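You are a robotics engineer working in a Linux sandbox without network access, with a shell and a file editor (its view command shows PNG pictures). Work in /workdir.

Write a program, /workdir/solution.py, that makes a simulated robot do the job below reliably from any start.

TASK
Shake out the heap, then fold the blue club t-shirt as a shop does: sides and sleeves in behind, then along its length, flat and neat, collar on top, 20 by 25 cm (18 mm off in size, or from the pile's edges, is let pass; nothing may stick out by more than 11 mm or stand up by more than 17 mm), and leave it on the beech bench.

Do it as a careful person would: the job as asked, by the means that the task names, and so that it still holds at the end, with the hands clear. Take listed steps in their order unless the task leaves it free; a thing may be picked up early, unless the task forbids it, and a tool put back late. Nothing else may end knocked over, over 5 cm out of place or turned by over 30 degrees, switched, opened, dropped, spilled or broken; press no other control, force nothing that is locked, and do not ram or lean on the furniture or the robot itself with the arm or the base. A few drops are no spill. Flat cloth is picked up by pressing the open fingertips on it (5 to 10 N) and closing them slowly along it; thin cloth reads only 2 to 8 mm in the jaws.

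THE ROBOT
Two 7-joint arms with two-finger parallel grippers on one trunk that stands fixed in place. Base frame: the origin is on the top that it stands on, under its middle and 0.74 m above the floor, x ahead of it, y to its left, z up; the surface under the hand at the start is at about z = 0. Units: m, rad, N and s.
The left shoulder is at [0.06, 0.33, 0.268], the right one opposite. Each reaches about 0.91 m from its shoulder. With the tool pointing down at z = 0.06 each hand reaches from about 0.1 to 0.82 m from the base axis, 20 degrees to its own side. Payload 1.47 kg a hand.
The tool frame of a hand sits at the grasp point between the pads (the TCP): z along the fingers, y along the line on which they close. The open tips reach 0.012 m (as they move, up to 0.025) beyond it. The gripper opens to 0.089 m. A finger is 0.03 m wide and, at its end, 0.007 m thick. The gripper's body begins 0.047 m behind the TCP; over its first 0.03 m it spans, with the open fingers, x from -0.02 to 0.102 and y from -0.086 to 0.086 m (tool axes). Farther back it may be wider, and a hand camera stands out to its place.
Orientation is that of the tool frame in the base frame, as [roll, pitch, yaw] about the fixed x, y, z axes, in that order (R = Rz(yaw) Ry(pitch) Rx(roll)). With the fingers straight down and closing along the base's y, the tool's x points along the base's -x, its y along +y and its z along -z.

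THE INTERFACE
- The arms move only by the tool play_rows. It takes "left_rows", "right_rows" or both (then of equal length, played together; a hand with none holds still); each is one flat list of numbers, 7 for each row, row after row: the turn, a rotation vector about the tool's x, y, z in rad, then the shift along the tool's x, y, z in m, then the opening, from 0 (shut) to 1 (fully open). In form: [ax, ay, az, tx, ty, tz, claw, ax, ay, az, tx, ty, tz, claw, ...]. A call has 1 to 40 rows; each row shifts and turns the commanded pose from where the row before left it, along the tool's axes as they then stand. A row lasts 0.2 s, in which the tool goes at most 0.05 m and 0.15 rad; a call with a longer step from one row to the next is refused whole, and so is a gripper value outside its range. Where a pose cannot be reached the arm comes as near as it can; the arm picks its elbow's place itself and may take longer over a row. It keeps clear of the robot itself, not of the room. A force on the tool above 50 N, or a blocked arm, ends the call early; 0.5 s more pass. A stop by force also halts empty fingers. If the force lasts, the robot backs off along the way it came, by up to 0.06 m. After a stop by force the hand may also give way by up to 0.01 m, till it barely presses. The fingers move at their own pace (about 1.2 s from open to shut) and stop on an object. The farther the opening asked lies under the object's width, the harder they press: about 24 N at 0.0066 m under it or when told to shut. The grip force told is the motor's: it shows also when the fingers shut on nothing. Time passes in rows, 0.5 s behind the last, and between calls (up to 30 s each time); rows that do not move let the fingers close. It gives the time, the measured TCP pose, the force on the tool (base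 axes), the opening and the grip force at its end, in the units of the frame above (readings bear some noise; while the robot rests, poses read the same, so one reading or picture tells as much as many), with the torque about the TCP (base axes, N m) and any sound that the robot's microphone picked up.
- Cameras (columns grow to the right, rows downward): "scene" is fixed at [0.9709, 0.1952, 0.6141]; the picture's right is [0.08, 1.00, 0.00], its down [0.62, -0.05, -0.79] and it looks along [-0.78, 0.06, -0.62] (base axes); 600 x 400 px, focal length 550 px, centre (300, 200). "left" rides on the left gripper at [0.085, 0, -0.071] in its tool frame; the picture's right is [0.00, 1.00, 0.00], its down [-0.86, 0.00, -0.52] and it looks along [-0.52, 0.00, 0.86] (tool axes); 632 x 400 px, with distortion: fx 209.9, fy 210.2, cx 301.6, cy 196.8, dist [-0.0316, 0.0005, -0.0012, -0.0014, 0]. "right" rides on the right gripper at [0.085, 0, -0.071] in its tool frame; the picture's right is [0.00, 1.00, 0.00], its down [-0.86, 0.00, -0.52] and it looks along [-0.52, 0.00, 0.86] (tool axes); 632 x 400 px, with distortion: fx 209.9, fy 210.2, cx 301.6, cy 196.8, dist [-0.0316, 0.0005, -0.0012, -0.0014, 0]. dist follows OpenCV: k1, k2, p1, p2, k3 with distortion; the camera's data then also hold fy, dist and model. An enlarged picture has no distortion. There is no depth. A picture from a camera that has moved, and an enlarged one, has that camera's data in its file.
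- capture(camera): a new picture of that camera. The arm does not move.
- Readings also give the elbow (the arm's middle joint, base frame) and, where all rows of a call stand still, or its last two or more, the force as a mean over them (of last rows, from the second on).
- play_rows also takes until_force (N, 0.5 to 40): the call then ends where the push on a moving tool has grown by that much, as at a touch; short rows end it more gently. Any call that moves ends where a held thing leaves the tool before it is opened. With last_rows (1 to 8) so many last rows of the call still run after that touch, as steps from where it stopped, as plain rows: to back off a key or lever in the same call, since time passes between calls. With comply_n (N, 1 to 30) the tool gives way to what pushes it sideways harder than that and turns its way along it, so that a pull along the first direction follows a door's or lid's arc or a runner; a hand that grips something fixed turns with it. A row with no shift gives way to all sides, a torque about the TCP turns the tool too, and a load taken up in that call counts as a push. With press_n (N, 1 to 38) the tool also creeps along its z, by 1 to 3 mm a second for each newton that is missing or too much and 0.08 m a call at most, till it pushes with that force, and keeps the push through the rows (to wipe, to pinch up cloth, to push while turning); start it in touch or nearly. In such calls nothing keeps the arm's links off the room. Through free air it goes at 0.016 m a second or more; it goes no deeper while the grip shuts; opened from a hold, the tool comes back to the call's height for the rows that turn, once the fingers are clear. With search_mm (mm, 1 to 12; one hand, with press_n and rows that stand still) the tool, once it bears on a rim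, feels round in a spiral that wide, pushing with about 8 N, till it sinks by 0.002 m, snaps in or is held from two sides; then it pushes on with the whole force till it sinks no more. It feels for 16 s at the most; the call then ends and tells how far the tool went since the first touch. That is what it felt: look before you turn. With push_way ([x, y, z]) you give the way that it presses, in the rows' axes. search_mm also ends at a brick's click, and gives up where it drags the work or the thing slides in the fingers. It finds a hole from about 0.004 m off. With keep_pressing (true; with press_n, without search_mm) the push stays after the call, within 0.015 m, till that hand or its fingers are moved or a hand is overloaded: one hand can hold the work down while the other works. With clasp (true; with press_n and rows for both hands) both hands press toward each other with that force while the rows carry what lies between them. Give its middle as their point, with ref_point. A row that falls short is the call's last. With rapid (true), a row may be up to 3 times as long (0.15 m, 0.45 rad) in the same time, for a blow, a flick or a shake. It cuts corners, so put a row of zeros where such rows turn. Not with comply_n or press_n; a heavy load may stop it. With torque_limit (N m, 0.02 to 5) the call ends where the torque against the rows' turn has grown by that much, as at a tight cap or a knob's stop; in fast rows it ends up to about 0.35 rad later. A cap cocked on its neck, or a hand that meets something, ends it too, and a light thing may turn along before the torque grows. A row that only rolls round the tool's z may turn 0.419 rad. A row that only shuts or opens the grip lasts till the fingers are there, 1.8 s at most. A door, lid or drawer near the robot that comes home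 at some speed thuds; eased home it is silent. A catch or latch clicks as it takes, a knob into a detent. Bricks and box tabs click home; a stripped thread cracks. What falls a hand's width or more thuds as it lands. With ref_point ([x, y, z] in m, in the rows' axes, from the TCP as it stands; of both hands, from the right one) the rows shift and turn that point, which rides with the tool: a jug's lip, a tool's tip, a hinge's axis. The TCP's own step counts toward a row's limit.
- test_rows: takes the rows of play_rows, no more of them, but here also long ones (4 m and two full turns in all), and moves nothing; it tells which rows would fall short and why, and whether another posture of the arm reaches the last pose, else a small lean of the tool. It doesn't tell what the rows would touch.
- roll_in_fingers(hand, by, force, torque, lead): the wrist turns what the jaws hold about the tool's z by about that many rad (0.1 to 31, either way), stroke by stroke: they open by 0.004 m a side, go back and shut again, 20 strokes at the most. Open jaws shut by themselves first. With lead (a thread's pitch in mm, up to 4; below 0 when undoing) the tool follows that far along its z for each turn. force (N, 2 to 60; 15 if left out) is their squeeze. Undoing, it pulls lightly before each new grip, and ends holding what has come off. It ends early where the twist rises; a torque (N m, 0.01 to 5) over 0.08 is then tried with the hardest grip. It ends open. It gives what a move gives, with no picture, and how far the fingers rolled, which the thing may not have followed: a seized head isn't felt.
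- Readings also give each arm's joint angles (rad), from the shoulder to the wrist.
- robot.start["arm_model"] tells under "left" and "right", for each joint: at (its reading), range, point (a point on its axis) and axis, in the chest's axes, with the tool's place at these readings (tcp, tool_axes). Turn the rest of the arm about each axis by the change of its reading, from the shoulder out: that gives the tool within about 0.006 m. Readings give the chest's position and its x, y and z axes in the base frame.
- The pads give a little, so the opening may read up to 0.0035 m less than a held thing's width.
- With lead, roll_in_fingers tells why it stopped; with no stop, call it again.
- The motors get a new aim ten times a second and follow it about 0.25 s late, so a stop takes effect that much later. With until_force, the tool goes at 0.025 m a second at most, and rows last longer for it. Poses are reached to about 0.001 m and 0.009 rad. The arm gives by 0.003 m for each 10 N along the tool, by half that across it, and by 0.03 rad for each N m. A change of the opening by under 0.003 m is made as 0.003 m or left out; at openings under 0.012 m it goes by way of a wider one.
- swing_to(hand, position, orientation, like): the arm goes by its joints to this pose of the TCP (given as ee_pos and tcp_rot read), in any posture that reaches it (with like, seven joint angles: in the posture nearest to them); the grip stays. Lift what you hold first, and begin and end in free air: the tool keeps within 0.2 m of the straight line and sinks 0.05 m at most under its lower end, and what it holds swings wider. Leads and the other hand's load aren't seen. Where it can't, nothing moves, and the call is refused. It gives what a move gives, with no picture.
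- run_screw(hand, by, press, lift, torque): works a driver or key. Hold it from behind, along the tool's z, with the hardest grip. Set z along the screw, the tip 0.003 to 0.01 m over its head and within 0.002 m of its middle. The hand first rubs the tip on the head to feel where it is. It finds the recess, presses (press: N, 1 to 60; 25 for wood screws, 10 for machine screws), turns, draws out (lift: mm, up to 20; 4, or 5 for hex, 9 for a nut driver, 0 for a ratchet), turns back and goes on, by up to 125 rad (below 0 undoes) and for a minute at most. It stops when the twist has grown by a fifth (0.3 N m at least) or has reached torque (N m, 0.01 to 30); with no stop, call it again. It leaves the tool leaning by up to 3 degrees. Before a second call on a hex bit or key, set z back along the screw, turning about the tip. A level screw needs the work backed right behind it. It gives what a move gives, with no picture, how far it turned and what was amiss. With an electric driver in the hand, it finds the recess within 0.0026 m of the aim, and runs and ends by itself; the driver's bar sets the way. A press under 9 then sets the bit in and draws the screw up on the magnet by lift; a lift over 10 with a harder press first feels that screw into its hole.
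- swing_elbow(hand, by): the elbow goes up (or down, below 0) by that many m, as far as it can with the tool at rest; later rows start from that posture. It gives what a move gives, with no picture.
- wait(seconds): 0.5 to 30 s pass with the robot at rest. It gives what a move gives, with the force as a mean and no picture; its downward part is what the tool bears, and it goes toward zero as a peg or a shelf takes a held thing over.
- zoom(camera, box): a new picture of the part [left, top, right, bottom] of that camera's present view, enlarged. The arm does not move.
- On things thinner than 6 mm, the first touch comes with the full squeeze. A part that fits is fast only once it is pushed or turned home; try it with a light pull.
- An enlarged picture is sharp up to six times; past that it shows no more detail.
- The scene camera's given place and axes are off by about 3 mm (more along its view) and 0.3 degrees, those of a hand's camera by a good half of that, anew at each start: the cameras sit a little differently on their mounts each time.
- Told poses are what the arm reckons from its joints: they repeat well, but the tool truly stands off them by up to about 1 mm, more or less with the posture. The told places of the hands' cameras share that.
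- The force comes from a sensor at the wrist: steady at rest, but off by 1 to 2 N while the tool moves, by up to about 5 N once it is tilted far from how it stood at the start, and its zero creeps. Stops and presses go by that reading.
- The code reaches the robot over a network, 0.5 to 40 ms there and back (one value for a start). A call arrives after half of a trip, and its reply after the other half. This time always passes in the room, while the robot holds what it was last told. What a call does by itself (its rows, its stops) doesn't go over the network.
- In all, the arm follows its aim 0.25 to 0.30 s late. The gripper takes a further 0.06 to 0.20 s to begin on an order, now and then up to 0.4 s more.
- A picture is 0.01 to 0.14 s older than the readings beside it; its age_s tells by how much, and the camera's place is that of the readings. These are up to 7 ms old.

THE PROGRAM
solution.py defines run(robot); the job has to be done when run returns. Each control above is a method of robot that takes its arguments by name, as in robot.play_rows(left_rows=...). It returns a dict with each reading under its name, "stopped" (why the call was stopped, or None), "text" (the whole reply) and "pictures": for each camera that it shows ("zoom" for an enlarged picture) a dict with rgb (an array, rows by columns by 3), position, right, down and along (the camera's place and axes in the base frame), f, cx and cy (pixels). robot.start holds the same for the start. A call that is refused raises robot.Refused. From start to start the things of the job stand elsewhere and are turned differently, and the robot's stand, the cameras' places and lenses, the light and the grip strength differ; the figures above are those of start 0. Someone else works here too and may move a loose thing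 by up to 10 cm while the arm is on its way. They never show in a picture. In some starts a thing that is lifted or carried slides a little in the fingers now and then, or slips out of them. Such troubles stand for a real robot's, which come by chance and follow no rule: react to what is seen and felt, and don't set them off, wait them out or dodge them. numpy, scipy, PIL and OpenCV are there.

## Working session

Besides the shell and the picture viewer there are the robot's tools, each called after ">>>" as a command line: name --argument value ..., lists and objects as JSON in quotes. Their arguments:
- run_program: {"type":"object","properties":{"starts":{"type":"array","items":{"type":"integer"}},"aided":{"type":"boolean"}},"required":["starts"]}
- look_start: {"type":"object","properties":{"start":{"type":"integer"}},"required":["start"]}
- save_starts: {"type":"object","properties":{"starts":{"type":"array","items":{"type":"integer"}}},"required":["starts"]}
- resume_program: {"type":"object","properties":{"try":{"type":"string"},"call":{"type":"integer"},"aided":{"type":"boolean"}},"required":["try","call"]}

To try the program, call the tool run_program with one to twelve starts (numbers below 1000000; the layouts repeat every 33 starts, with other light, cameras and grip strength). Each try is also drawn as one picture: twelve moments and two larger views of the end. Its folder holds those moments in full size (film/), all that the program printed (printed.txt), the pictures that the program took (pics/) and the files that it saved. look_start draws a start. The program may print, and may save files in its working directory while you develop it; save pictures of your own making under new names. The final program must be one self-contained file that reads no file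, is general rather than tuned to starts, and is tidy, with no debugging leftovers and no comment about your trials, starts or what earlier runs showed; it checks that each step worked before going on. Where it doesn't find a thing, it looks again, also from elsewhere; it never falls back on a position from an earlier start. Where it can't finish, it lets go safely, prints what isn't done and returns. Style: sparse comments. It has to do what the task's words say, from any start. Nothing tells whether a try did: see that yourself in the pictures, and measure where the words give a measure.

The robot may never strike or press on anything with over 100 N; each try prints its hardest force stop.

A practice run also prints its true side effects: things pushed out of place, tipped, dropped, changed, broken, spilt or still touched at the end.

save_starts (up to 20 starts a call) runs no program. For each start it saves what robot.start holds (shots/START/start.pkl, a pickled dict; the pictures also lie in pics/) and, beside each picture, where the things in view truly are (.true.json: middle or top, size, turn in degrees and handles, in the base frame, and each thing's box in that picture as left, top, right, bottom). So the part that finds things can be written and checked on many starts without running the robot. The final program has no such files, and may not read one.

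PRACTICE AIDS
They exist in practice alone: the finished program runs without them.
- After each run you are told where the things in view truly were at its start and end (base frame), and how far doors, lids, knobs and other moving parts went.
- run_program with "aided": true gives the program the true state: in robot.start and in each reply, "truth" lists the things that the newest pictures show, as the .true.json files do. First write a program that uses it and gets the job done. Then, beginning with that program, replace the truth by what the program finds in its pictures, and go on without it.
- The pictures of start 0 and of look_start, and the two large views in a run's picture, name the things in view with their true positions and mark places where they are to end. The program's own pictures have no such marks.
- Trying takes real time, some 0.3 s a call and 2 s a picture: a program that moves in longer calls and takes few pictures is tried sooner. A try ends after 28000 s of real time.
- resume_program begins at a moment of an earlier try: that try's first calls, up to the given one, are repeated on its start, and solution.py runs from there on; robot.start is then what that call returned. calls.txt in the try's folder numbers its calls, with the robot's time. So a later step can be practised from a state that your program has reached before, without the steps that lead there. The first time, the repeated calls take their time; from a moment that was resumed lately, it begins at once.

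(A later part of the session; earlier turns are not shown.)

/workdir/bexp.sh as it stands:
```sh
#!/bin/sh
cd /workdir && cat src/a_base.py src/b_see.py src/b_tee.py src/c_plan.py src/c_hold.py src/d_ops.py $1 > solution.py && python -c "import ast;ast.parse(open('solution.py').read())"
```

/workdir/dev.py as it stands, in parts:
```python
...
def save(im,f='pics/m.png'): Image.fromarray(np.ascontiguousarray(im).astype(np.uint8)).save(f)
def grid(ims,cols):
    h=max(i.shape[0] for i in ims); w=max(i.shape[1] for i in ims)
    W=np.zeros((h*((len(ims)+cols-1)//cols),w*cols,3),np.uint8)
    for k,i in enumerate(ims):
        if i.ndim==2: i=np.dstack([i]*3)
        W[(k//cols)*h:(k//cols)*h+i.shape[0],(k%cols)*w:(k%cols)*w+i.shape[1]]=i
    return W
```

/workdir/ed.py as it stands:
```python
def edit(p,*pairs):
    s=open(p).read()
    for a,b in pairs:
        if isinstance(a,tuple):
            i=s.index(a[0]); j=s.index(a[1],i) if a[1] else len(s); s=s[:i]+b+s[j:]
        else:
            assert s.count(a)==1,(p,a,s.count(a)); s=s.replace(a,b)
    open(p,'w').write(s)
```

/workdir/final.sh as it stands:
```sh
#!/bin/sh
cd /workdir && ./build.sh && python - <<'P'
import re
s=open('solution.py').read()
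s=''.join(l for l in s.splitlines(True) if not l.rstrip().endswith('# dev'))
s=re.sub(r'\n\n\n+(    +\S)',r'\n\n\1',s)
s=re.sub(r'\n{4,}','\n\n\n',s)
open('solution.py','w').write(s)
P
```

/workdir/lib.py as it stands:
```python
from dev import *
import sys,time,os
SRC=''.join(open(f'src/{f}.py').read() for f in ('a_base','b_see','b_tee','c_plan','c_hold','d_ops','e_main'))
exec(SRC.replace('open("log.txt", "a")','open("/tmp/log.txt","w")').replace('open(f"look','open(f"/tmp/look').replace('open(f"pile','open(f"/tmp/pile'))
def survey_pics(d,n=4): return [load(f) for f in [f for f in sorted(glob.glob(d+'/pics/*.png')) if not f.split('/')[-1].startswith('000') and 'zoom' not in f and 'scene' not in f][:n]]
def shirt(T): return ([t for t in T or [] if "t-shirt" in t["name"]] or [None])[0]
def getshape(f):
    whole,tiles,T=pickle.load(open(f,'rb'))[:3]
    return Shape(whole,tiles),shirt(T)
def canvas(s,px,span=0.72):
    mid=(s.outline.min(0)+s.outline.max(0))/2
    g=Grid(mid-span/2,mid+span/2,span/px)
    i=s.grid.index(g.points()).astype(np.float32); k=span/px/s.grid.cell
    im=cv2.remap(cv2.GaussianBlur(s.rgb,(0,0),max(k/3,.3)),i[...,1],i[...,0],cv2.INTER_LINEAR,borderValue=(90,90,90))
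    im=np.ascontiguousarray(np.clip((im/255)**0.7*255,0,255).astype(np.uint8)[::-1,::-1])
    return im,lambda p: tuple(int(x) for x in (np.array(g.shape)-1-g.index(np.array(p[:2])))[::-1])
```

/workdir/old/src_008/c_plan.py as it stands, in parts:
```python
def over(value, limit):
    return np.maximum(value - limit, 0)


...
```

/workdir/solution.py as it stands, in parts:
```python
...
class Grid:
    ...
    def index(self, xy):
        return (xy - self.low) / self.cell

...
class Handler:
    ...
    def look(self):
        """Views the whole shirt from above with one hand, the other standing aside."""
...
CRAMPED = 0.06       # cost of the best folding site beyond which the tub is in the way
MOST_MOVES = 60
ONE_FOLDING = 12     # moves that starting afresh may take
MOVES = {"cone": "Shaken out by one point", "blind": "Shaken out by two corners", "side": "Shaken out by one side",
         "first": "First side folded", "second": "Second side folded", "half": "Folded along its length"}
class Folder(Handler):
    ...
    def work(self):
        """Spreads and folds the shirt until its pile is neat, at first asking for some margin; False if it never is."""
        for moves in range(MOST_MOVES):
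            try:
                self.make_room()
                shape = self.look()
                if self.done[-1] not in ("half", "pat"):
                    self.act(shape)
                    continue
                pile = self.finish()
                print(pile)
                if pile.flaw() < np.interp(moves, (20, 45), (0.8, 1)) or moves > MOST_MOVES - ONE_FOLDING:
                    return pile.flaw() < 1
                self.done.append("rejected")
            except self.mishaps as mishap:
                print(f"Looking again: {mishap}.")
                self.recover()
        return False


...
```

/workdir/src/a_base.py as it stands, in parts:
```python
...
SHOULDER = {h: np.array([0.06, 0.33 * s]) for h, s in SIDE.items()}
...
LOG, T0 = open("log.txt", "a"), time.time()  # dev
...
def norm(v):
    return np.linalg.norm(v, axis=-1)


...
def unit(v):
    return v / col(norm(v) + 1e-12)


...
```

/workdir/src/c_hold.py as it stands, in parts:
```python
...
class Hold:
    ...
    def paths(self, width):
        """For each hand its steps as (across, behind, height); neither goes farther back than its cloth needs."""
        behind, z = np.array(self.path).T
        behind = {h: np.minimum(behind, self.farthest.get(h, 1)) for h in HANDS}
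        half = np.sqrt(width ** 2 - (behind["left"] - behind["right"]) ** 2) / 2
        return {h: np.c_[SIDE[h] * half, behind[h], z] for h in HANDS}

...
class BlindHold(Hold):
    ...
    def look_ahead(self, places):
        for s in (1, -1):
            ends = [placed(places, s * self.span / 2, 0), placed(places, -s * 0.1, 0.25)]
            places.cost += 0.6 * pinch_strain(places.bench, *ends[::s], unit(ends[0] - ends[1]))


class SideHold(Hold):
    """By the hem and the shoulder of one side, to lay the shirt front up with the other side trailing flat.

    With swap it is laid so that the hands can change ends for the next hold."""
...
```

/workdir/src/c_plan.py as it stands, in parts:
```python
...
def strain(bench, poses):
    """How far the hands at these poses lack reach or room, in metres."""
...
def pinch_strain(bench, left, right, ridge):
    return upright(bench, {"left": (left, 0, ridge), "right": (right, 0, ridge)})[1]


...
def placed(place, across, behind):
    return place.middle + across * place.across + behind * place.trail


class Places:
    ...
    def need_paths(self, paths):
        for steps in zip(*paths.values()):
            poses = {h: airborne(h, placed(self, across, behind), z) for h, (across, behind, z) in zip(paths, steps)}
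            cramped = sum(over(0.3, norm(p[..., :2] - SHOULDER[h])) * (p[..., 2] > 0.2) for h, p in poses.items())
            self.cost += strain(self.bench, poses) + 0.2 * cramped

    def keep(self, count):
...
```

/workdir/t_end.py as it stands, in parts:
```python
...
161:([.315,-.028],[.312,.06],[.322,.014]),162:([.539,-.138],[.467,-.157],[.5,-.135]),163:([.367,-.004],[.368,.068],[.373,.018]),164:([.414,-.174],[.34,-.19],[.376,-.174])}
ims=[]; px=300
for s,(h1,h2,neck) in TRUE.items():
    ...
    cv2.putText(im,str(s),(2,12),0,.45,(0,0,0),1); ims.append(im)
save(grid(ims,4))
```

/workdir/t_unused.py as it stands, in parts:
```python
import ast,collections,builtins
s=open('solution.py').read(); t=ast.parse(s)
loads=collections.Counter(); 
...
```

```bash
cd /workdir && python - <<'E'
from ed import edit
edit('src/c_plan.py',
('''            cramped = sum(over(0.3, norm(p[..., :2] - SHOULDER[h])) * (p[..., 2] > 0.2) for h, p in poses.items())
            self.cost += strain(self.bench, poses) + 0.2 * cramped
''','''            self.cost += strain(self.bench, poses)
'''))
edit('src/c_hold.py',
('''            places.cost += 0.6 * pinch_strain(places.bench, *ends[::s], unit(ends[0] - ends[1]))
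''','''            places.cost += 0.6 * pinch_strain(places.bench, *ends[::s], unit(ends[0] - ends[1]))
        # A raised hand near its own shoulder pushes the elbow back.
        for hand, path in self.paths(self.span).items():
            for across, behind, _ in path[:2]:
                places.cost += 0.2 * over(0.3, norm(placed(places, across, behind) - SHOULDER[hand]))
'''))
E
(timeout 100 python t_back.py 030_start99:8 030_start119:8 030_start112:8 030_start100 030_start104 032_start153:8 > /tmp/o1 &  timeout 100 python t_back.py 030_start128:8 032_start156:8 032_start161:8 032_start163:8 030_start101:8 032_start160:8  > /tmp/o2; wait); cat /tmp/o1; tail -6 /tmp/o2
```

```text
0.004 {'left': [[0.61, 0.3, 0.41], [0.77, 0.12, 0.37], [0.65, 0.26, 0.22], [0.51, 0.41, 0.04], [0.48, 0.44, 0.01]]}
0.004 {'left': [[0.57, 0.33, 0.41], [0.76, 0.17, 0.37], [0.62, 0.29, 0.22], [0.47, 0.43, 0.04], [0.44, 0.46, 0.01]]}
0.004 {'left': [[0.56, 0.38, 0.41], [0.78, 0.28, 0.37], [0.62, 0.35, 0.22], [0.43, 0.44, 0.04], [0.39, 0.45, 0.01]]}
0.004 {'left': [[0.57, 0.34, 0.41], [0.76, 0.18, 0.37], [0.62, 0.3, 0.22], [0.47, 0.43, 0.04], [0.44, 0.46, 0.01]]}
0.004 {'left': [[0.56, 0.38, 0.41], [0.78, 0.28, 0.37], [0.61, 0.36, 0.22], [0.43, 0.44, 0.04], [0.39, 0.46, 0.01]]}
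0.004 {'left': [[0.54, 0.37, 0.41], [0.73, 0.23, 0.37], [0.59, 0.33, 0.22], [0.42, 0.45, 0.04], [0.39, 0.48, 0.01]]}
start99:8 0 r-1 0.069 x0.06 tub-0.012 | r1 0.073 x0.65 tub-0.013 | l-1 0.219 x0.06 tub-0.062
start119:8 20 r1 0.034 x0.23 tub-0.002 | r-1 0.052 x0.10 tub-0.040 | l1 0.129 x0.20 tub-0.066
start112:8 13 r1 0.051 x0.23 tub-0.003 | r-1 0.058 x0.08 tub-0.017 | l1 0.116 x0.20 tub-0.046
start100 1 l1 0.060 x0.20 tub-0.099 | l-1 0.066 x0.15 tub-0.099 | r-1 0.083 x0.07 tub-0.099
0.004 {'left': [[0.56, 0.38, 0.41], [0.78, 0.28, 0.37], [0.61, 0.36, 0.22], [0.43, 0.44, 0.04], [0.39, 0.46, 0.01]]}
0.004 {'left': [[0.54, 0.37, 0.41], [0.73, 0.23, 0.37], [0.59, 0.33, 0.22], [0.42, 0.45, 0.04], [0.39, 0.48, 0.01]]}
start128:8 29 r1 0.022 x0.24 tub-0.020 | r-1 0.053 x0.06 tub-0.020 | l-1 0.064 x0.07 tub-0.003
start156:8 24 l1 0.020 x0.21 tub-0.002 | l-1 0.050 x0.10 tub-0.015 | r1 0.061 x0.22 tub-0.056
start161:8 29 r1 0.024 x0.21 tub-0.026 | r-1 0.053 x0.06 tub-0.023 | l-1 0.062 x0.07 tub-0.006
start163:8 31 l1 0.013 x0.22 tub-0.018 | r1 0.024 x0.21 tub-0.030 | l-1 0.044 x0.10 tub-0.022
```

```bash
cd /workdir && (timeout 70 python t_mock.py 21/1 2>&1 | tail -2) && ./final.sh && python t_unused.py && awk 'length>120' solution.py && cp solution.py old/final_033.py && cp -r src old/src_033 && python - <<'E'
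from ed import edit
edit('solution.py',('import re\n','import re\nimport time\n'),
('''                shape = self.look()
                if self.done''','''                shape = self.look()
                if time.time() - T0 > 6400 and self.done[-1] not in ("first", "second", "half", "pat"):
                    print("Practice cut-off.")
                    break
                if self.done'''),
('MOST_MOVES = 60\n','MOST_MOVES = 60\nT0 = time.time()\n'))
E
python -c "import solution" && diff old/final_033.py solution.py; diff old/final_032.py old/final_033.py
```

```text
The pile measures 195 by 242 mm, sticks out by 0 and stands up by 3; its collar is off by 0 across and 25 along.
014_start21 1 False ['cone', 'blind', 'side', 'first', 'second', 'half', 'pat', 'pat', 'pat'] 249 44
never read: ['_', '__str__', 'vote']
undefined: []
__init__ {'vote'}
7a8
> import time
1643a1645
> T0 = time.time()
1825a1828,1830
>                 if time.time() - T0 > 6400 and self.done[-1] not in ("first", "second", "half", "pat"):
>                     print("Practice cut-off.")
>                     break
262c262
< LOGO_TO_COLLAR = 0.159
---
> LOGO_TO_COLLAR = 0.167
1086c1086
<         end = dot(self.hem - self.root, toward) - dot(self.root - neck, toward) - 0.02
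---
>         end = dot(self.hem - self.root, toward) - dot(self.root - neck, toward) - 0.027
1092c1092
<                          for u in np.linspace(-0.1, 0.1, 5) for v in np.linspace(0, 0.24, 5)])
---
>                          for u in np.linspace(-0.1, 0.1, 9) for v in np.linspace(0, 0.24, 9)])
1095c1095
<         return super().strain(bench) + 0.1 * self.pull + 0.3 * over(taken, 0) + 4 * over(taken, 0.02) + 2 * lacking
---
>         return super().strain(bench) + 0.1 * self.pull + 0.3 * over(taken, -0.02) + 4 * over(taken, 0) + 2 * lacking
1159a1160,1163
>         # A raised hand near its own shoulder pushes the elbow back.
>         for hand, path in self.paths(self.span).items():
>             for across, behind, _ in path[:2]:
>                 places.cost += 0.2 * over(0.3, norm(placed(places, across, behind) - SHOULDER[hand]))
```

>>> run_program --starts '[178,186,189,194,196,197]' --aided false

```text
start 178: the program ran to its end; ended at 1286 s after 666 calls; force stops 0; side effects: none; picture: runs/033_start178/film.png
truly, at the start (base frame, m): beech bench top [0.248, 0.235, 0.0], turned -90.0 degrees; blue club t-shirt middle [0.497, 0.238, 0.03], its own corners (two of the hem, then the upper outer ends) [[0.466, 0.164, 0.002], [0.524, 0.224, 0.005], [0.58, 0.215, 0.001], [0.402, 0.196, 0.001]], the middle of its top edge [0.535, 0.332, 0.009], 18% lying open; landing pad middle [0.293, 0.663, 0.024], its own corners [[0.284, 0.669, 0.001], [0.367, 0.575, 0.01], [0.304, 0.612, 0.09], [0.189, 0.777, 0.001]], 19% lying open; shirt tub middle [0.297, -0.211, 0.043], turned 8.0 degrees
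truly, at the end (base frame, m): beech bench top [0.248, 0.235, 0.0], turned -90.0 degrees; blue club t-shirt middle [0.478, -0.006, 0.01], its own corners (two of the hem, then the upper outer ends) [[0.336, -0.028, 0.012], [0.377, 0.031, 0.006], [0.479, -0.031, 0.015], [0.467, 0.045, 0.013]], the middle of its top edge [0.366, 0.008, 0.006], 28% lying open; shirt tub middle [0.298, -0.23, 0.043], turned 6.0 degrees; landing pad middle [0.293, 0.663, 0.024], its own corners [[0.284, 0.669, 0.001], [0.367, 0.575, 0.01], [0.304, 0.612, 0.09], [0.189, 0.777, 0.001]], 19% lying open
Shaken out by one point at 120 s.
Looking again: the fingers are empty.
Shaken out by two corners at 237 s.
Shaken out by one side at 278 s.
Shaken out by one side at 317 s.
Shaken out by one side at 356 s.
First side folded at 402 s.
Second side folded at 427 s.
Folded along its length at 458 s.
The pile measures 204 by 242 mm, sticks out by 9 and stands up by 8; its collar is off by -10 across and -1 along.
Shaken out by one point at 598 s.
Shaken out by one point at 631 s.
Shaken out by one point at 692 s.
Shaken out by two corners at 762 s.
Looking again: stopped in row 5 (left hand): the held thing left the tool; the commanded pose is now the measured one.
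Shaken out by one side at 822 s.
First side folded at 860 s.
Shaken out by one side at 893 s.
Shaken out by one side at 932 s.
First side folded at 978 s.
Shaken out by one side at 1020 s.
First side folded at 1068 s.
Second side folded at 1095 s.
Folded along its length at 1125 s.
The pile measures 206 by 242 mm, sticks out by 9 and stands up by 6; its collar is off by -0 across and -3 along.
The shirt is folded.

start 186: the program ran to its end; ended at 809 s after 439 calls; force stops 0; side effects: none; picture: runs/033_start186/film.png
truly, at the start (base frame, m): beech bench top [0.248, 0.235, 0.0], turned -90.0 degrees; blue club t-shirt middle [0.491, 0.246, 0.03], its own corners (two of the hem, then the upper outer ends) [[0.421, 0.285, 0.002], [0.474, 0.221, 0.005], [0.459, 0.166, 0.001], [0.46, 0.346, 0.001]], the middle of its top edge [0.58, 0.199, 0.009], 18% lying open; shirt tub middle [0.383, -0.173, 0.043], turned 29.0 degrees; landing pad middle [0.293, 0.663, 0.024], its own corners [[0.285, 0.669, 0.001], [0.367, 0.575, 0.01], [0.304, 0.612, 0.09], [0.189, 0.777, 0.001]], 19% lying open
truly, at the end (base frame, m): beech bench top [0.248, 0.235, 0.0], turned -90.0 degrees; blue club t-shirt middle [0.492, 0.146, 0.01], its own corners (two of the hem, then the upper outer ends) [[0.432, 0.272, 0.016], [0.519, 0.28, 0.015], [0.453, 0.16, 0.023], [0.455, 0.155, 0.005]], the middle of its top edge [0.475, 0.252, 0.006], 28% lying open; shirt tub middle [0.377, -0.176, 0.043], turned 28.0 degrees; landing pad middle [0.293, 0.663, 0.024], its own corners [[0.285, 0.669, 0.001], [0.367, 0.575, 0.01], [0.304, 0.612, 0.09], [0.189, 0.777, 0.001]], 19% lying open
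Shaken out by one point at 116 s.
Shaken out by one point at 147 s.
Shaken out by two corners at 183 s.
Shaken out by two corners at 223 s.
Looking again: stopped in row 11 (left hand): the arm was blocked (upper arm on something outside); the commanded pose is now the measured one.
Shaken out by two corners at 315 s.
Shaken out by one side at 353 s.
Shaken out by two corners at 391 s.
Shaken out by two corners at 425 s.
Shaken out by one side at 466 s.
Shaken out by one side at 502 s.
Shaken out by one side at 543 s.
First side folded at 580 s.
Second side folded at 607 s.
Folded along its length at 636 s.
The pile measures 203 by 243 mm, sticks out by 4 and stands up by 13; its collar is off by -0 across and -2 along.
The shirt is folded.

start 189: the program ran to its end; ended at 799 s after 437 calls; force stops 0; side effects: none; picture: runs/033_start189/film.png
truly, at the start (base frame, m): beech bench top [0.352, -0.135, 0.0], turned 90.0 degrees; blue club t-shirt middle [0.099, -0.139, 0.03], its own corners (two of the hem, then the upper outer ends) [[0.092, -0.059, 0.002], [0.069, -0.139, 0.005], [0.015, -0.158, 0.001], [0.163, -0.056, 0.001]], the middle of its top edge [0.111, -0.239, 0.009], 17% lying open; landing pad middle [0.308, -0.563, 0.024], its own corners [[0.316, -0.569, 0.001], [0.233, -0.475, 0.01], [0.296, -0.512, 0.09], [0.411, -0.677, 0.001]], 19% lying open; shirt tub middle [0.384, 0.267, 0.043], turned 150.0 degrees
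truly, at the end (base frame, m): beech bench top [0.352, -0.135, 0.0], turned 90.0 degrees; blue club t-shirt middle [0.442, 0.009, 0.011], its own corners (two of the hem, then the upper outer ends) [[0.314, -0.01, 0.012], [0.311, 0.049, 0.009], [0.43, -0.023, 0.021], [0.443, -0.06, 0.009]], the middle of its top edge [0.333, 0.011, 0.008], 27% lying open; shirt tub middle [0.38, 0.288, 0.043], turned 150.0 degrees; landing pad middle [0.308, -0.563, 0.024], its own corners [[0.316, -0.569, 0.001], [0.233, -0.475, 0.009], [0.297, -0.512, 0.09], [0.411, -0.677, 0.001]], 19% lying open
Shaken out by one point at 110 s.
Shaken out by two corners at 146 s.
Shaken out by one side at 184 s.
First side folded at 224 s.
Shaken out by one side at 257 s.
Shaken out by one side at 297 s.
Shaken out by one side at 335 s.
Shaken out by one side at 374 s.
Shaken out by two corners at 411 s.
Shaken out by one side at 447 s.
First side folded at 491 s.
Shaken out by one side at 523 s.
First side folded at 567 s.
Second side folded at 593 s.
Folded along its length at 624 s.
The pile measures 199 by 240 mm, sticks out by 5 and stands up by 9; its collar is off by -2 across and -2 along.
The shirt is folded.

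start 194: the program ran to its end; ended at 664 s after 338 calls; force stops 0; side effects: none; picture: runs/033_start194/film.png
truly, at the start (base frame, m): beech bench top [0.352, -0.135, 0.0], turned 90.0 degrees; blue club t-shirt middle [0.121, -0.147, 0.032], its own corners (two of the hem, then the upper outer ends) [[0.181, -0.124, 0.002], [0.11, -0.151, 0.001], [0.006, -0.113, 0.001], [0.131, -0.064, 0.001]], the middle of its top edge [0.025, -0.077, 0.003], 18% lying open; landing pad middle [0.307, -0.563, 0.024], its own corners [[0.316, -0.569, 0.001], [0.233, -0.475, 0.01], [0.296, -0.512, 0.09], [0.411, -0.677, 0.001]], 19% lying open; shirt tub middle [0.427, 0.195, 0.043], turned 174.0 degrees
truly, at the end (base frame, m): beech bench top [0.352, -0.135, 0.0], turned 90.0 degrees; blue club t-shirt middle [0.444, -0.073, 0.01], its own corners (two of the hem, then the upper outer ends) [[0.309, -0.09, 0.011], [0.323, -0.022, 0.011], [0.441, -0.087, 0.005], [0.435, -0.037, 0.014]], the middle of its top edge [0.337, -0.044, 0.007], 28% lying open; landing pad middle [0.307, -0.563, 0.024], its own corners [[0.316, -0.569, 0.001], [0.233, -0.475, 0.01], [0.296, -0.512, 0.09], [0.411, -0.677, 0.001]], 19% lying open; shirt tub middle [0.427, 0.2, 0.043], turned 176.0 degrees
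Shaken out by one point at 114 s.
Shaken out by two corners at 185 s.
Shaken out by one side at 223 s.
Shaken out by one side at 328 s.
Shaken out by one side at 400 s.
First side folded at 450 s.
Second side folded at 477 s.
Folded along its length at 508 s.
The pile measures 204 by 240 mm, sticks out by 3 and stands up by 7; its collar is off by 6 across and -0 along.
The shirt is folded.

start 196: the program ran to its end; ended at 1203 s after 658 calls; force stops 0; side effects: none; picture: runs/033_start196/film.png
truly, at the start (base frame, m): beech bench top [0.352, -0.135, 0.0], turned 90.0 degrees; blue club t-shirt middle [0.083, -0.143, 0.032], its own corners (two of the hem, then the upper outer ends) [[0.024, -0.169, 0.002], [0.093, -0.139, 0.001], [0.199, -0.173, 0.001], [0.076, -0.227, 0.001]], the middle of its top edge [0.182, -0.21, 0.003], 18% lying open; landing pad middle [0.308, -0.563, 0.024], its own corners [[0.316, -0.569, 0.001], [0.233, -0.475, 0.01], [0.296, -0.512, 0.09], [0.411, -0.677, 0.001]], 19% lying open; shirt tub middle [0.324, 0.215, 0.043], turned -174.0 degrees
truly, at the end (base frame, m): beech bench top [0.352, -0.135, 0.0], turned 90.0 degrees; blue club t-shirt middle [0.434, -0.039, 0.01], its own corners (two of the hem, then the upper outer ends) [[0.302, -0.077, 0.008], [0.307, 0.0, 0.012], [0.428, -0.067, 0.005], [0.41, 0.009, 0.017]], the middle of its top edge [0.325, -0.033, 0.007], 29% lying open; landing pad middle [0.308, -0.563, 0.024], its own corners [[0.316, -0.569, 0.001], [0.233, -0.475, 0.01], [0.296, -0.512, 0.09], [0.411, -0.677, 0.001]], 19% lying open; shirt tub middle [0.329, 0.22, 0.043], turned -172.0 degrees
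Shaken out by one point at 116 s.
Shaken out by two corners at 188 s.
Shaken out by two corners at 227 s.
Shaken out by one side at 267 s.
First side folded at 309 s.
Second side folded at 335 s.
Folded along its length at 365 s.
The pile measures 196 by 249 mm, sticks out by 2 and stands up by 10; its collar is off by -0 across and -15 along.
Shaken out by one point at 472 s.
Shaken out by two corners at 509 s.
Shaken out by one side at 546 s.
First side folded at 593 s.
Second side folded at 621 s.
Folded along its length at 652 s.
The pile measures 203 by 244 mm, sticks out by 10 and stands up by 13; its collar is off by -2 across and -6 along.
Shaken out by one point at 828 s.
Shaken out by two corners at 864 s.
Shaken out by one side at 900 s.
Shaken out by one side at 938 s.
First side folded at 988 s.
Second side folded at 1016 s.
Folded along its length at 1047 s.
The pile measures 205 by 240 mm, sticks out by 4 and stands up by 8; its collar is off by -4 across and -1 along.
The shirt is folded.

start 197: the program ran to its end; ended at 528 s after 286 calls; force stops 0; side effects: none; picture: runs/033_start197/film.png
truly, at the start (base frame, m): blue club t-shirt middle [0.173, 0.028, 0.03], its own corners (two of the hem, then the upper outer ends) [[0.093, 0.022, 0.002], [0.172, -0.003, 0.005], [0.19, -0.057, 0.001], [0.091, 0.094, 0.001]], the middle of its top edge [0.273, 0.037, 0.009], 18% lying open; shirt tub middle [0.365, -0.46, 0.043], turned 44.0 degrees
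truly, at the end (base frame, m): beech bench top [0.009, -0.153, 0.0], turned -45.0 degrees; blue club t-shirt middle [0.327, -0.077, 0.01], its own corners (two of the hem, then the upper outer ends) [[0.428, -0.174, 0.012], [0.341, -0.212, 0.014], [0.353, -0.061, 0.005], [0.297, -0.105, 0.013]], the middle of its top edge [0.355, -0.188, 0.006], 29% lying open; shirt tub middle [0.367, -0.458, 0.043], turned 44.0 degrees
Shaken out by one point at 119 s.
Shaken out by one point at 149 s.
Shaken out by two corners at 185 s.
Shaken out by one side at 231 s.
Shaken out by one side at 272 s.
First side folded at 318 s.
Second side folded at 343 s.
Folded along its length at 373 s.
The pile measures 213 by 238 mm, sticks out by 7 and stands up by 8; its collar is off by 13 across and -3 along.
The shirt is folded.
```

```bash
cd /workdir && cp old/final_033.py solution.py && python -c "import solution" && grep -c "time\b" solution.py; python - <<'E'
s=open('t_end.py').read()
i=s.index('TRUE={'); j=s.index('ims=[]; px')
s=s[:i]+"TRUE={178:([.336,-.028],[.377,.031],[.366,.008]),186:([.432,.272],[.519,.28],[.475,.252]),189:([.314,-.01],[.311,.049],[.333,.011]),194:([.309,-.09],[.323,-.022],[.337,-.044]),196:([.302,-.077],[.307,0.],[.325,-.033]),197:([.428,-.174],[.341,-.212],[.355,-.188])}\n"+s[j:]
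s=s.replace('032_start','033_start').replace('grid(ims,4)','grid(ims,3)')
open('t_end2.py','w').write(s)
from PIL import Image, ImageDraw
out=Image.new('RGB',(1280,1200))
for k,n in enumerate((178,186,189,194,196,197)):
    c=Image.open(f'runs/033_start{n}/film.png').crop((0,600,640,1000)); ImageDraw.Draw(c).text((4,4),str(n),fill=(255,255,0)); out.paste(c,(k%2*640,k//2*400))
out.save('pics/ends.png')
E
timeout 200 python t_end2.py; awk '$2>220 && $2<290' runs/033_start186/calls.txt | tr '\n' ';'
```

```text
0
178 size [206.4 241.8] proud [6. 0. 3. 9.] rise 6 neck [ -5. -16.] hem [  7. -22.] logo collar [-1. -3.]
186 size [202.6 242.6] proud [2. 1. 4. 3.] rise 13 neck [ -3. -22.] hem [3. 1.] logo collar [-0. -2.]
189 size [198.5 239.8] proud [1. 1. 5. 2.] rise 9 neck [ -4. -21.] hem [-3.  2.] logo collar [-2. -2.]
194 size [203.8 240.1] proud [2. 1. 1. 3.] rise 7 neck [ 11. -19.] hem [ 1. -2.] logo collar [ 6. -0.]
196 size [205.2 239.8] proud [4. 2. 2. 1.] rise 8 neck [  6. -20.] hem [ 2. -2.] logo collar [-4. -1.]
197 size [213.2 237.7] proud [5. 1. 1. 7.] rise 8 neck [ 11. -12.] hem [2. 5.] logo collar [13. -3.]
108 222.6 s play_rows;109 225.2 s swing_to;110 227.9 s swing_to;111 230.3 s play_rows;112 230.3 s capture;113 230.3 s zoom;114 230.3 s zoom;115 230.4 s zoom;116 230.4 s zoom;117 230.4 s zoom;118 230.4 s zoom;119 231.2 s capture;120 239.4 s swing_to;121 242.4 s swing_to;122 243.9 s play_rows;123 244.0 s test_rows;124 246.3 s play_rows;125 248.8 s play_rows;126 252.1 s play_rows;127 254.8 s play_rows;128 258.2 s play_rows;129 260.8 s play_rows;130 262.9 s play_rows;131 265.6 s swing_to;132 267.8 s play_rows;133 268.5 s test_rows;134 272.2 s play_rows;135 276.8 s play_rows;136 279.1 s play_rows;137 281.4 s swing_to;138 283.5 s swing_to;139 285.1 s play_rows;140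 285.1 s capture;141 285.1 s zoom;142 285.2 s zoom;143 285.4 s capture;144 289.5 s swing_to;
```

View /workdir/pics/m.png

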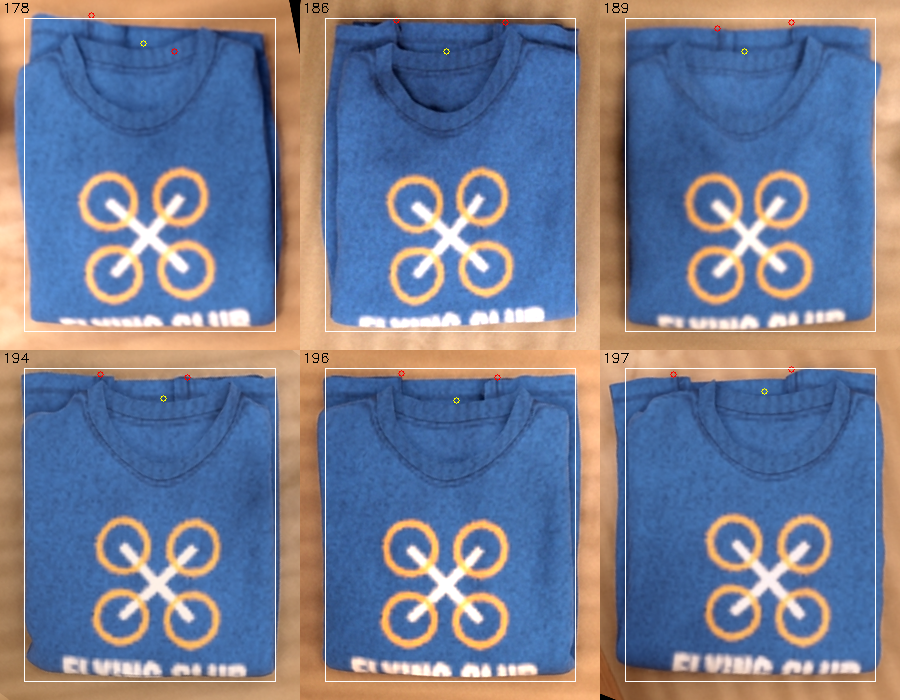

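View /workdir/pics/ends.png

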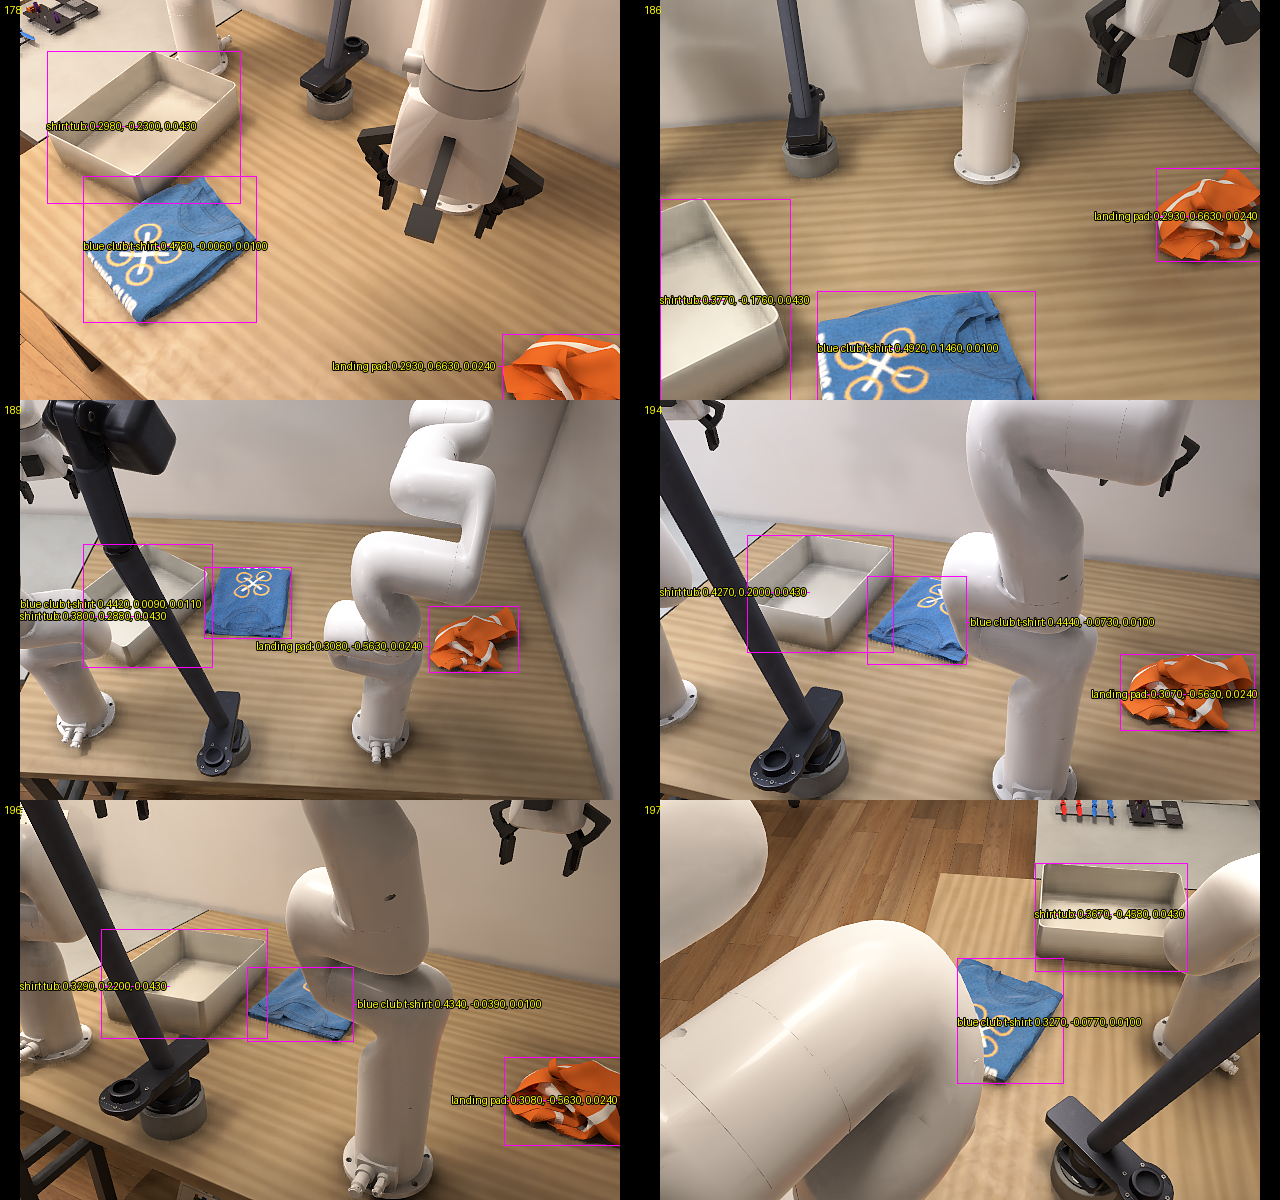

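```bash
cd /workdir && python3 -c "import solution; print(callable(solution.run))" && cmp solution.py old/final_033.py && wc -l solution.py && grep -nE "open\(|truth|imwrite|np\.save|np\.load|pickle|import time" solution.py | head
```

```text
True
1849 solution.py
```

```bash
cd /workdir && ls -d */ | head -30; for d in $(find . -maxdepth 3 -name printed.txt -newer old/final_032.py 2>/dev/null | sort | tail -20); do echo "== $d"; tail -n 4 $d | cut -c1-220; done; ls -t *.py | head
```

```text
__pycache__/
old/
pics/
runs/
shots/
src/
start0/
== ./runs/032_start153/printed.txt
Second side folded at 1922 s.
Folded along its length at 1952 s.
The pile measures 202 by 238 mm, sticks out by 6 and stands up by 6; its collar is off by -2 across and -6 along.
The shirt is folded.
== ./runs/032_start154/printed.txt
Second side folded at 702 s.
Folded along its length at 731 s.
The pile measures 205 by 242 mm, sticks out by 6 and stands up by 6; its collar is off by -8 across and -12 along.
The shirt is folded.
== ./runs/032_start155/printed.txt
Second side folded at 288 s.
Folded along its length at 315 s.
The pile measures 209 by 236 mm, sticks out by 7 and stands up by 6; its collar is off by 11 across and -7 along.
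The shirt is folded.
== ./runs/032_start156/printed.txt
Second side folded at 360 s.
Folded along its length at 390 s.
The pile measures 197 by 239 mm, sticks out by 5 and stands up by 9; its collar is off by -4 across and -5 along.
The shirt is folded.
== ./runs/032_start157/printed.txt
Second side folded at 396 s.
Folded along its length at 427 s.
The pile measures 200 by 236 mm, sticks out by 3 and stands up by 12; its collar is off by -14 across and -4 along.
The shirt is folded.
== ./runs/032_start158/printed.txt
Second side folded at 1243 s.
Folded along its length at 1272 s.
The pile measures 207 by 236 mm, sticks out by 6 and stands up by 5; its collar is off by -10 across and -8 along.
The shirt is folded.
== ./runs/032_start159/printed.txt
Second side folded at 1780 s.
Folded along its length at 1811 s.
The pile measures 196 by 239 mm, sticks out by 9 and stands up by 11; its collar is off by -9 across and 2 along.
The shirt is folded.
== ./runs/032_start160/printed.txt
Second side folded at 292 s.
Folded along its length at 323 s.
The pile measures 197 by 239 mm, sticks out by 2 and stands up by 10; its collar is off by 3 across and -8 along.
The shirt is folded.
== ./runs/032_start161/printed.txt
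Second side folded at 417 s.
Folded along its length at 448 s.
The pile measures 202 by 238 mm, sticks out by 2 and stands up by 6; its collar is off by 13 across and 1 along.
The shirt is folded.
== ./runs/032_start162/printed.txt
Second side folded at 334 s.
Folded along its length at 363 s.
The pile measures 200 by 238 mm, sticks out by 3 and stands up by 7; its collar is off by -0 across and -4 along.
The shirt is folded.
== ./runs/032_start163/printed.txt
Second side folded at 916 s.
Folded along its length at 948 s.
The pile measures 205 by 238 mm, sticks out by 7 and stands up by 9; its collar is off by -10 across and -0 along.
The shirt is folded.
== ./runs/032_start164/printed.txt
Second side folded at 1776 s.
Folded along its length at 1804 s.
The pile measures 201 by 234 mm, sticks out by 7 and stands up by 6; its collar is off by -4 across and -6 along.
The shirt is folded.
== ./runs/033_start178/printed.txt
Second side folded at 1095 s.
Folded along its length at 1125 s.
The pile measures 206 by 242 mm, sticks out by 9 and stands up by 6; its collar is off by -0 across and -3 along.
The shirt is folded.
== ./runs/033_start186/printed.txt
Second side folded at 607 s.
Folded along its length at 636 s.
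The pile measures 203 by 243 mm, sticks out by 4 and stands up by 13; its collar is off by -0 across and -2 along.
The shirt is folded.
== ./runs/033_start189/printed.txt
Second side folded at 593 s.
Folded along its length at 624 s.
The pile measures 199 by 240 mm, sticks out by 5 and stands up by 9; its collar is off by -2 across and -2 along.
The shirt is folded.
== ./runs/033_start194/printed.txt
Second side folded at 477 s.
Folded along its length at 508 s.
The pile measures 204 by 240 mm, sticks out by 3 and stands up by 7; its collar is off by 6 across and -0 along.
The shirt is folded.
== ./runs/033_start196/printed.txt
Second side folded at 1016 s.
Folded along its length at 1047 s.
The pile measures 205 by 240 mm, sticks out by 4 and stands up by 8; its collar is off by -4 across and -1 along.
The shirt is folded.
== ./runs/033_start197/printed.txt
Second side folded at 343 s.
Folded along its length at 373 s.
The pile measures 213 by 238 mm, sticks out by 7 and stands up by 8; its collar is off by 13 across and -3 along.
The shirt is folded.
t_end2.py
solution.py
t_back.py
t_block.py
t_tub2.py
t_end.py
t_unused.py
t_neck2.py
t_sites2.py
t_unreach.py
```

```bash
cd /workdir && grep -nE "neck|hem" solution.py | tail -50 | cut -c1-170
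```

```text
485:def hem_middle(pic, hem, toward):
486:    """The middle of the folded strip's end, sought near hem; None if that does not show."""
488:    xy = hem + along[:, None, None] * toward + col(across) * perp(toward)
496:        return hem + along[end] * toward + sides.mean() * perp(toward)
654:# The shirt laid flat, as (across, up from the middle of the hem).
677:    def __init__(self, hem, up, right, front=False):
678:        self.hem, self.up, self.right, self.front = hem, up, right, front
681:        return Tee(self.hem, self.up, -self.right, self.front)
684:        return self.hem + self.turned(uv)
691:        return (xy - self.hem) @ np.array([self.right, self.up]).T
694:        """For points of the outline: how well the seen outline runs along them, and where."""
711:            tee = Tee(pivot + step[:2] + (tee.hem - pivot) @ spin, tee.up @ spin, tee.right @ spin, tee.front)
942:    """The hands' way, as (behind their last place, height), that lays hanging cloth out behind them."""
1067:    """The side that still lies open goes over the fold line, by its hem corner and its sleeve."""
1078:    """The shoulders rise and draw back by pull, so that the hem slides after them, and then go down on the hem."""
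1083:    def __init__(self, edges, hem, neck, toward, pull):
1085:        self.hem = hem - (0.105 + pull) * toward
1086:        end = dot(self.hem - self.root, toward) - dot(self.root - neck, toward) - 0.027
1091:        pile = np.array([self.hem + u * perp(self.toward) - v * self.toward
1097:    def following(self, p, hem):
1098:        """The pose moved and turned along with the hem, which has slid to where it is seen."""
1099:        turn = wrap(heading(hem - self.root) - heading(self.hem - self.root))
1100:        return pose(hem + (p[:2] - self.hem) @ np.array([way(turn), perp(way(turn))]), p[2], p[3] + turn, p[4:6])
1167:    """By the hem and the shoulder of one side, to lay the shirt front up with the other side trailing flat.
1196:        hem, up, right = (placed(place, *self.local(uv)) for uv in ((0, 0), (0, 1), (-1, 0)))
1197:        return Tee(hem, up - hem, right - hem, self.front)
1216:            places.cost += 0.05 * np.exp(-((norm(tee.hem - failed.hem) + 0.3 * norm(tee.up - failed.up)) / 0.06) ** 2)
1221:        left, neck, right = (tee.at((u, COLLAR[1])) for u in (-0.08, 0, 0.08))
1222:        halves = [HalfFold([left, right], tee.hem, neck, -tee.up, pull) for pull in HalfFold.PULLS]
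1238:    """How surely the seen outline runs along the flat shirt's hem or shoulder at own, and a pinch there."""
1259:    """The likeliest pinches at the hem and at the shoulder of the shirt's right side, as (sureness, grip)."""
1263:    hem = [edge_anchor(shape, tee, np.array([u, 0])) for u in (0.075, 0.1, 0.125, 0.15)]
1266:    hem.append(corner_anchor(shape, tee, HEM))
1268:    return best(hem, (0.8, 1, 0.97, 0.9, 0.85)), best(top, (0.85, 1, 0.95, 0.75, 0.45))
1272:    """The outline fitted to the hem, side and shoulder on its right, and how well each of them fits."""
1319:    hem, neck = box.at(0, -box.size[1] / 2), box.at(0, top[np.abs(top[:, 0]) < 0.03, 1].min())
1320:    return [HalfFold(edges, hem, neck, -box.up, pull) for pull in HalfFold.PULLS]
1324:# Poses of the left hand from which the bench is viewed; the right hand mirrors them.
1426:        """Takes the hands over their first poses; gives the ways as the arms can go them from there, or None."""
1438:        """Presses the fingers on the cloth and shuts them; a hand that gathers too little tries again a bit aside."""
1472:        """Opens the fingers, drawing them along wipe so that the pinched ridge lies down, and lifts them clear."""
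1567:            seen = [xy for xy in (hem_middle(arms.picture(h), fold.hem, fold.toward) for h in HANDS) if xy is not None]
1568:            hem = np.mean(seen or [fold.hem], 0)
1569:            ways = {h: [fold.following(p, hem) for p in w[3:]] for h, w in ways.items()}
1574:        self.spot = fold.hem - LENGTH / 2 * fold.toward if fold.kind == "half" else self.spot + 0.08 * fold.toward
1728:            for (a, hem), (b, top) in itertools.product(*side_anchors(shape, side)):
1729:                risk = 2 * (1 - min(a, b)) + 0.5 * (1 - max(a, b)) + 12 * abs(hem.own[0] - top.own[0])
1731:                    risk += 0.35 * sum(norm(grip.xy - xy) < 0.04 for grip in (hem, top) for xy in self.held)
1732:                for pair, swap in itertools.product(((hem, top), (top, hem)), (False, True)):
```

```bash
cd /workdir && cat t_end2.py | cut -c1-200; echo ----; timeout 400 python3 t_end2.py runs/032_start16[1-4] runs/033_start* 2>&1 | tail -30 | cut -c1-260
```

```text
from lib import *
import re
TRUE={178:([.336,-.028],[.377,.031],[.366,.008]),186:([.432,.272],[.519,.28],[.475,.252]),189:([.314,-.01],[.311,.049],[.333,.011]),194:([.309,-.09],[.323,-.022],[.337,-.044]),196:([.302,-.077],[.307,
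ims=[]; px=300
for s,(h1,h2,neck) in TRUE.items():
    fs=sorted(glob.glob(f'runs/033_start{s}/pics/*.png'),key=lambda f:int(f.split('/')[-1].split('_')[0]))
    i=max(k for k,f in enumerate(fs) if 'zoom' in f)
    whole,pair=load(fs[i-3]),[load(fs[i-2]),load(fs[i])]
    S=Shape(whole,pair,.012); up=unit(np.array(neck)-S.middle); b=Pile(S,up,pair); A=np.array([b.right,b.up]).T; o=lambda p:(np.array(p)-b.middle)@A-[0,b.size[1]/2]
    print(s,'size',(1e3*b.size).round(1),'proud',(1e3*b.proud).round(0),'rise %.0f'%(1e3*b.rise.max()),'neck',(1e3*o(neck)).round(0),'hem',(1e3*o([h1,h2])[:,1]).round(0),'logo collar',(1e3*b.collar).r
    S=Shape(whole,pair[:1],.014)
    v,u=np.meshgrid(np.linspace(.14,-.14,int(px*.28/.24)),np.linspace(-.12,.12,px),indexing='ij')
    j=S.grid.index(b.middle+u[...,None]*b.right+v[...,None]*b.up).astype(np.float32); im=cv2.remap(S.rgb,j[...,1],j[...,0],cv2.INTER_LINEAR)
    m=np.median(im[100:-100,100:-100].reshape(-1,3),0); im=np.ascontiguousarray(np.clip((im-m)*(200/m[2])+[70,110,160],0,255).astype(np.uint8))
    P=lambda p:(int((dot(np.array(p)-b.middle,b.right)+.12)/.24*px),int((.14-dot(np.array(p)-b.middle,b.up))/.24*px))
    for p,c in zip((h1,h2,neck),[(255,0,0)]*2+[(255,255,0)]): cv2.circle(im,P(p),3,c,1)
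    cv2.rectangle(im,P(b.at(-.1,.125)),P(b.at(.1,-.125)),(255,255,255),1)
    cv2.putText(im,str(s),(2,12),0,.45,(0,0,0),1); ims.append(im)
save(grid(ims,3))
----
178 size [206.4 241.8] proud [6. 0. 3. 9.] rise 6 neck [ -5. -16.] hem [  7. -22.] logo collar [-1. -3.]
186 size [202.6 242.6] proud [2. 1. 4. 3.] rise 13 neck [ -3. -22.] hem [3. 1.] logo collar [-0. -2.]
189 size [198.5 239.8] proud [1. 1. 5. 2.] rise 9 neck [ -4. -21.] hem [-3.  2.] logo collar [-2. -2.]
194 size [203.8 240.1] proud [2. 1. 1. 3.] rise 7 neck [ 11. -19.] hem [ 1. -2.] logo collar [ 6. -0.]
196 size [205.2 239.8] proud [4. 2. 2. 1.] rise 8 neck [  6. -20.] hem [ 2. -2.] logo collar [-4. -1.]
197 size [213.2 237.7] proud [5. 1. 1. 7.] rise 8 neck [ 11. -12.] hem [2. 5.] logo collar [13. -3.]
```

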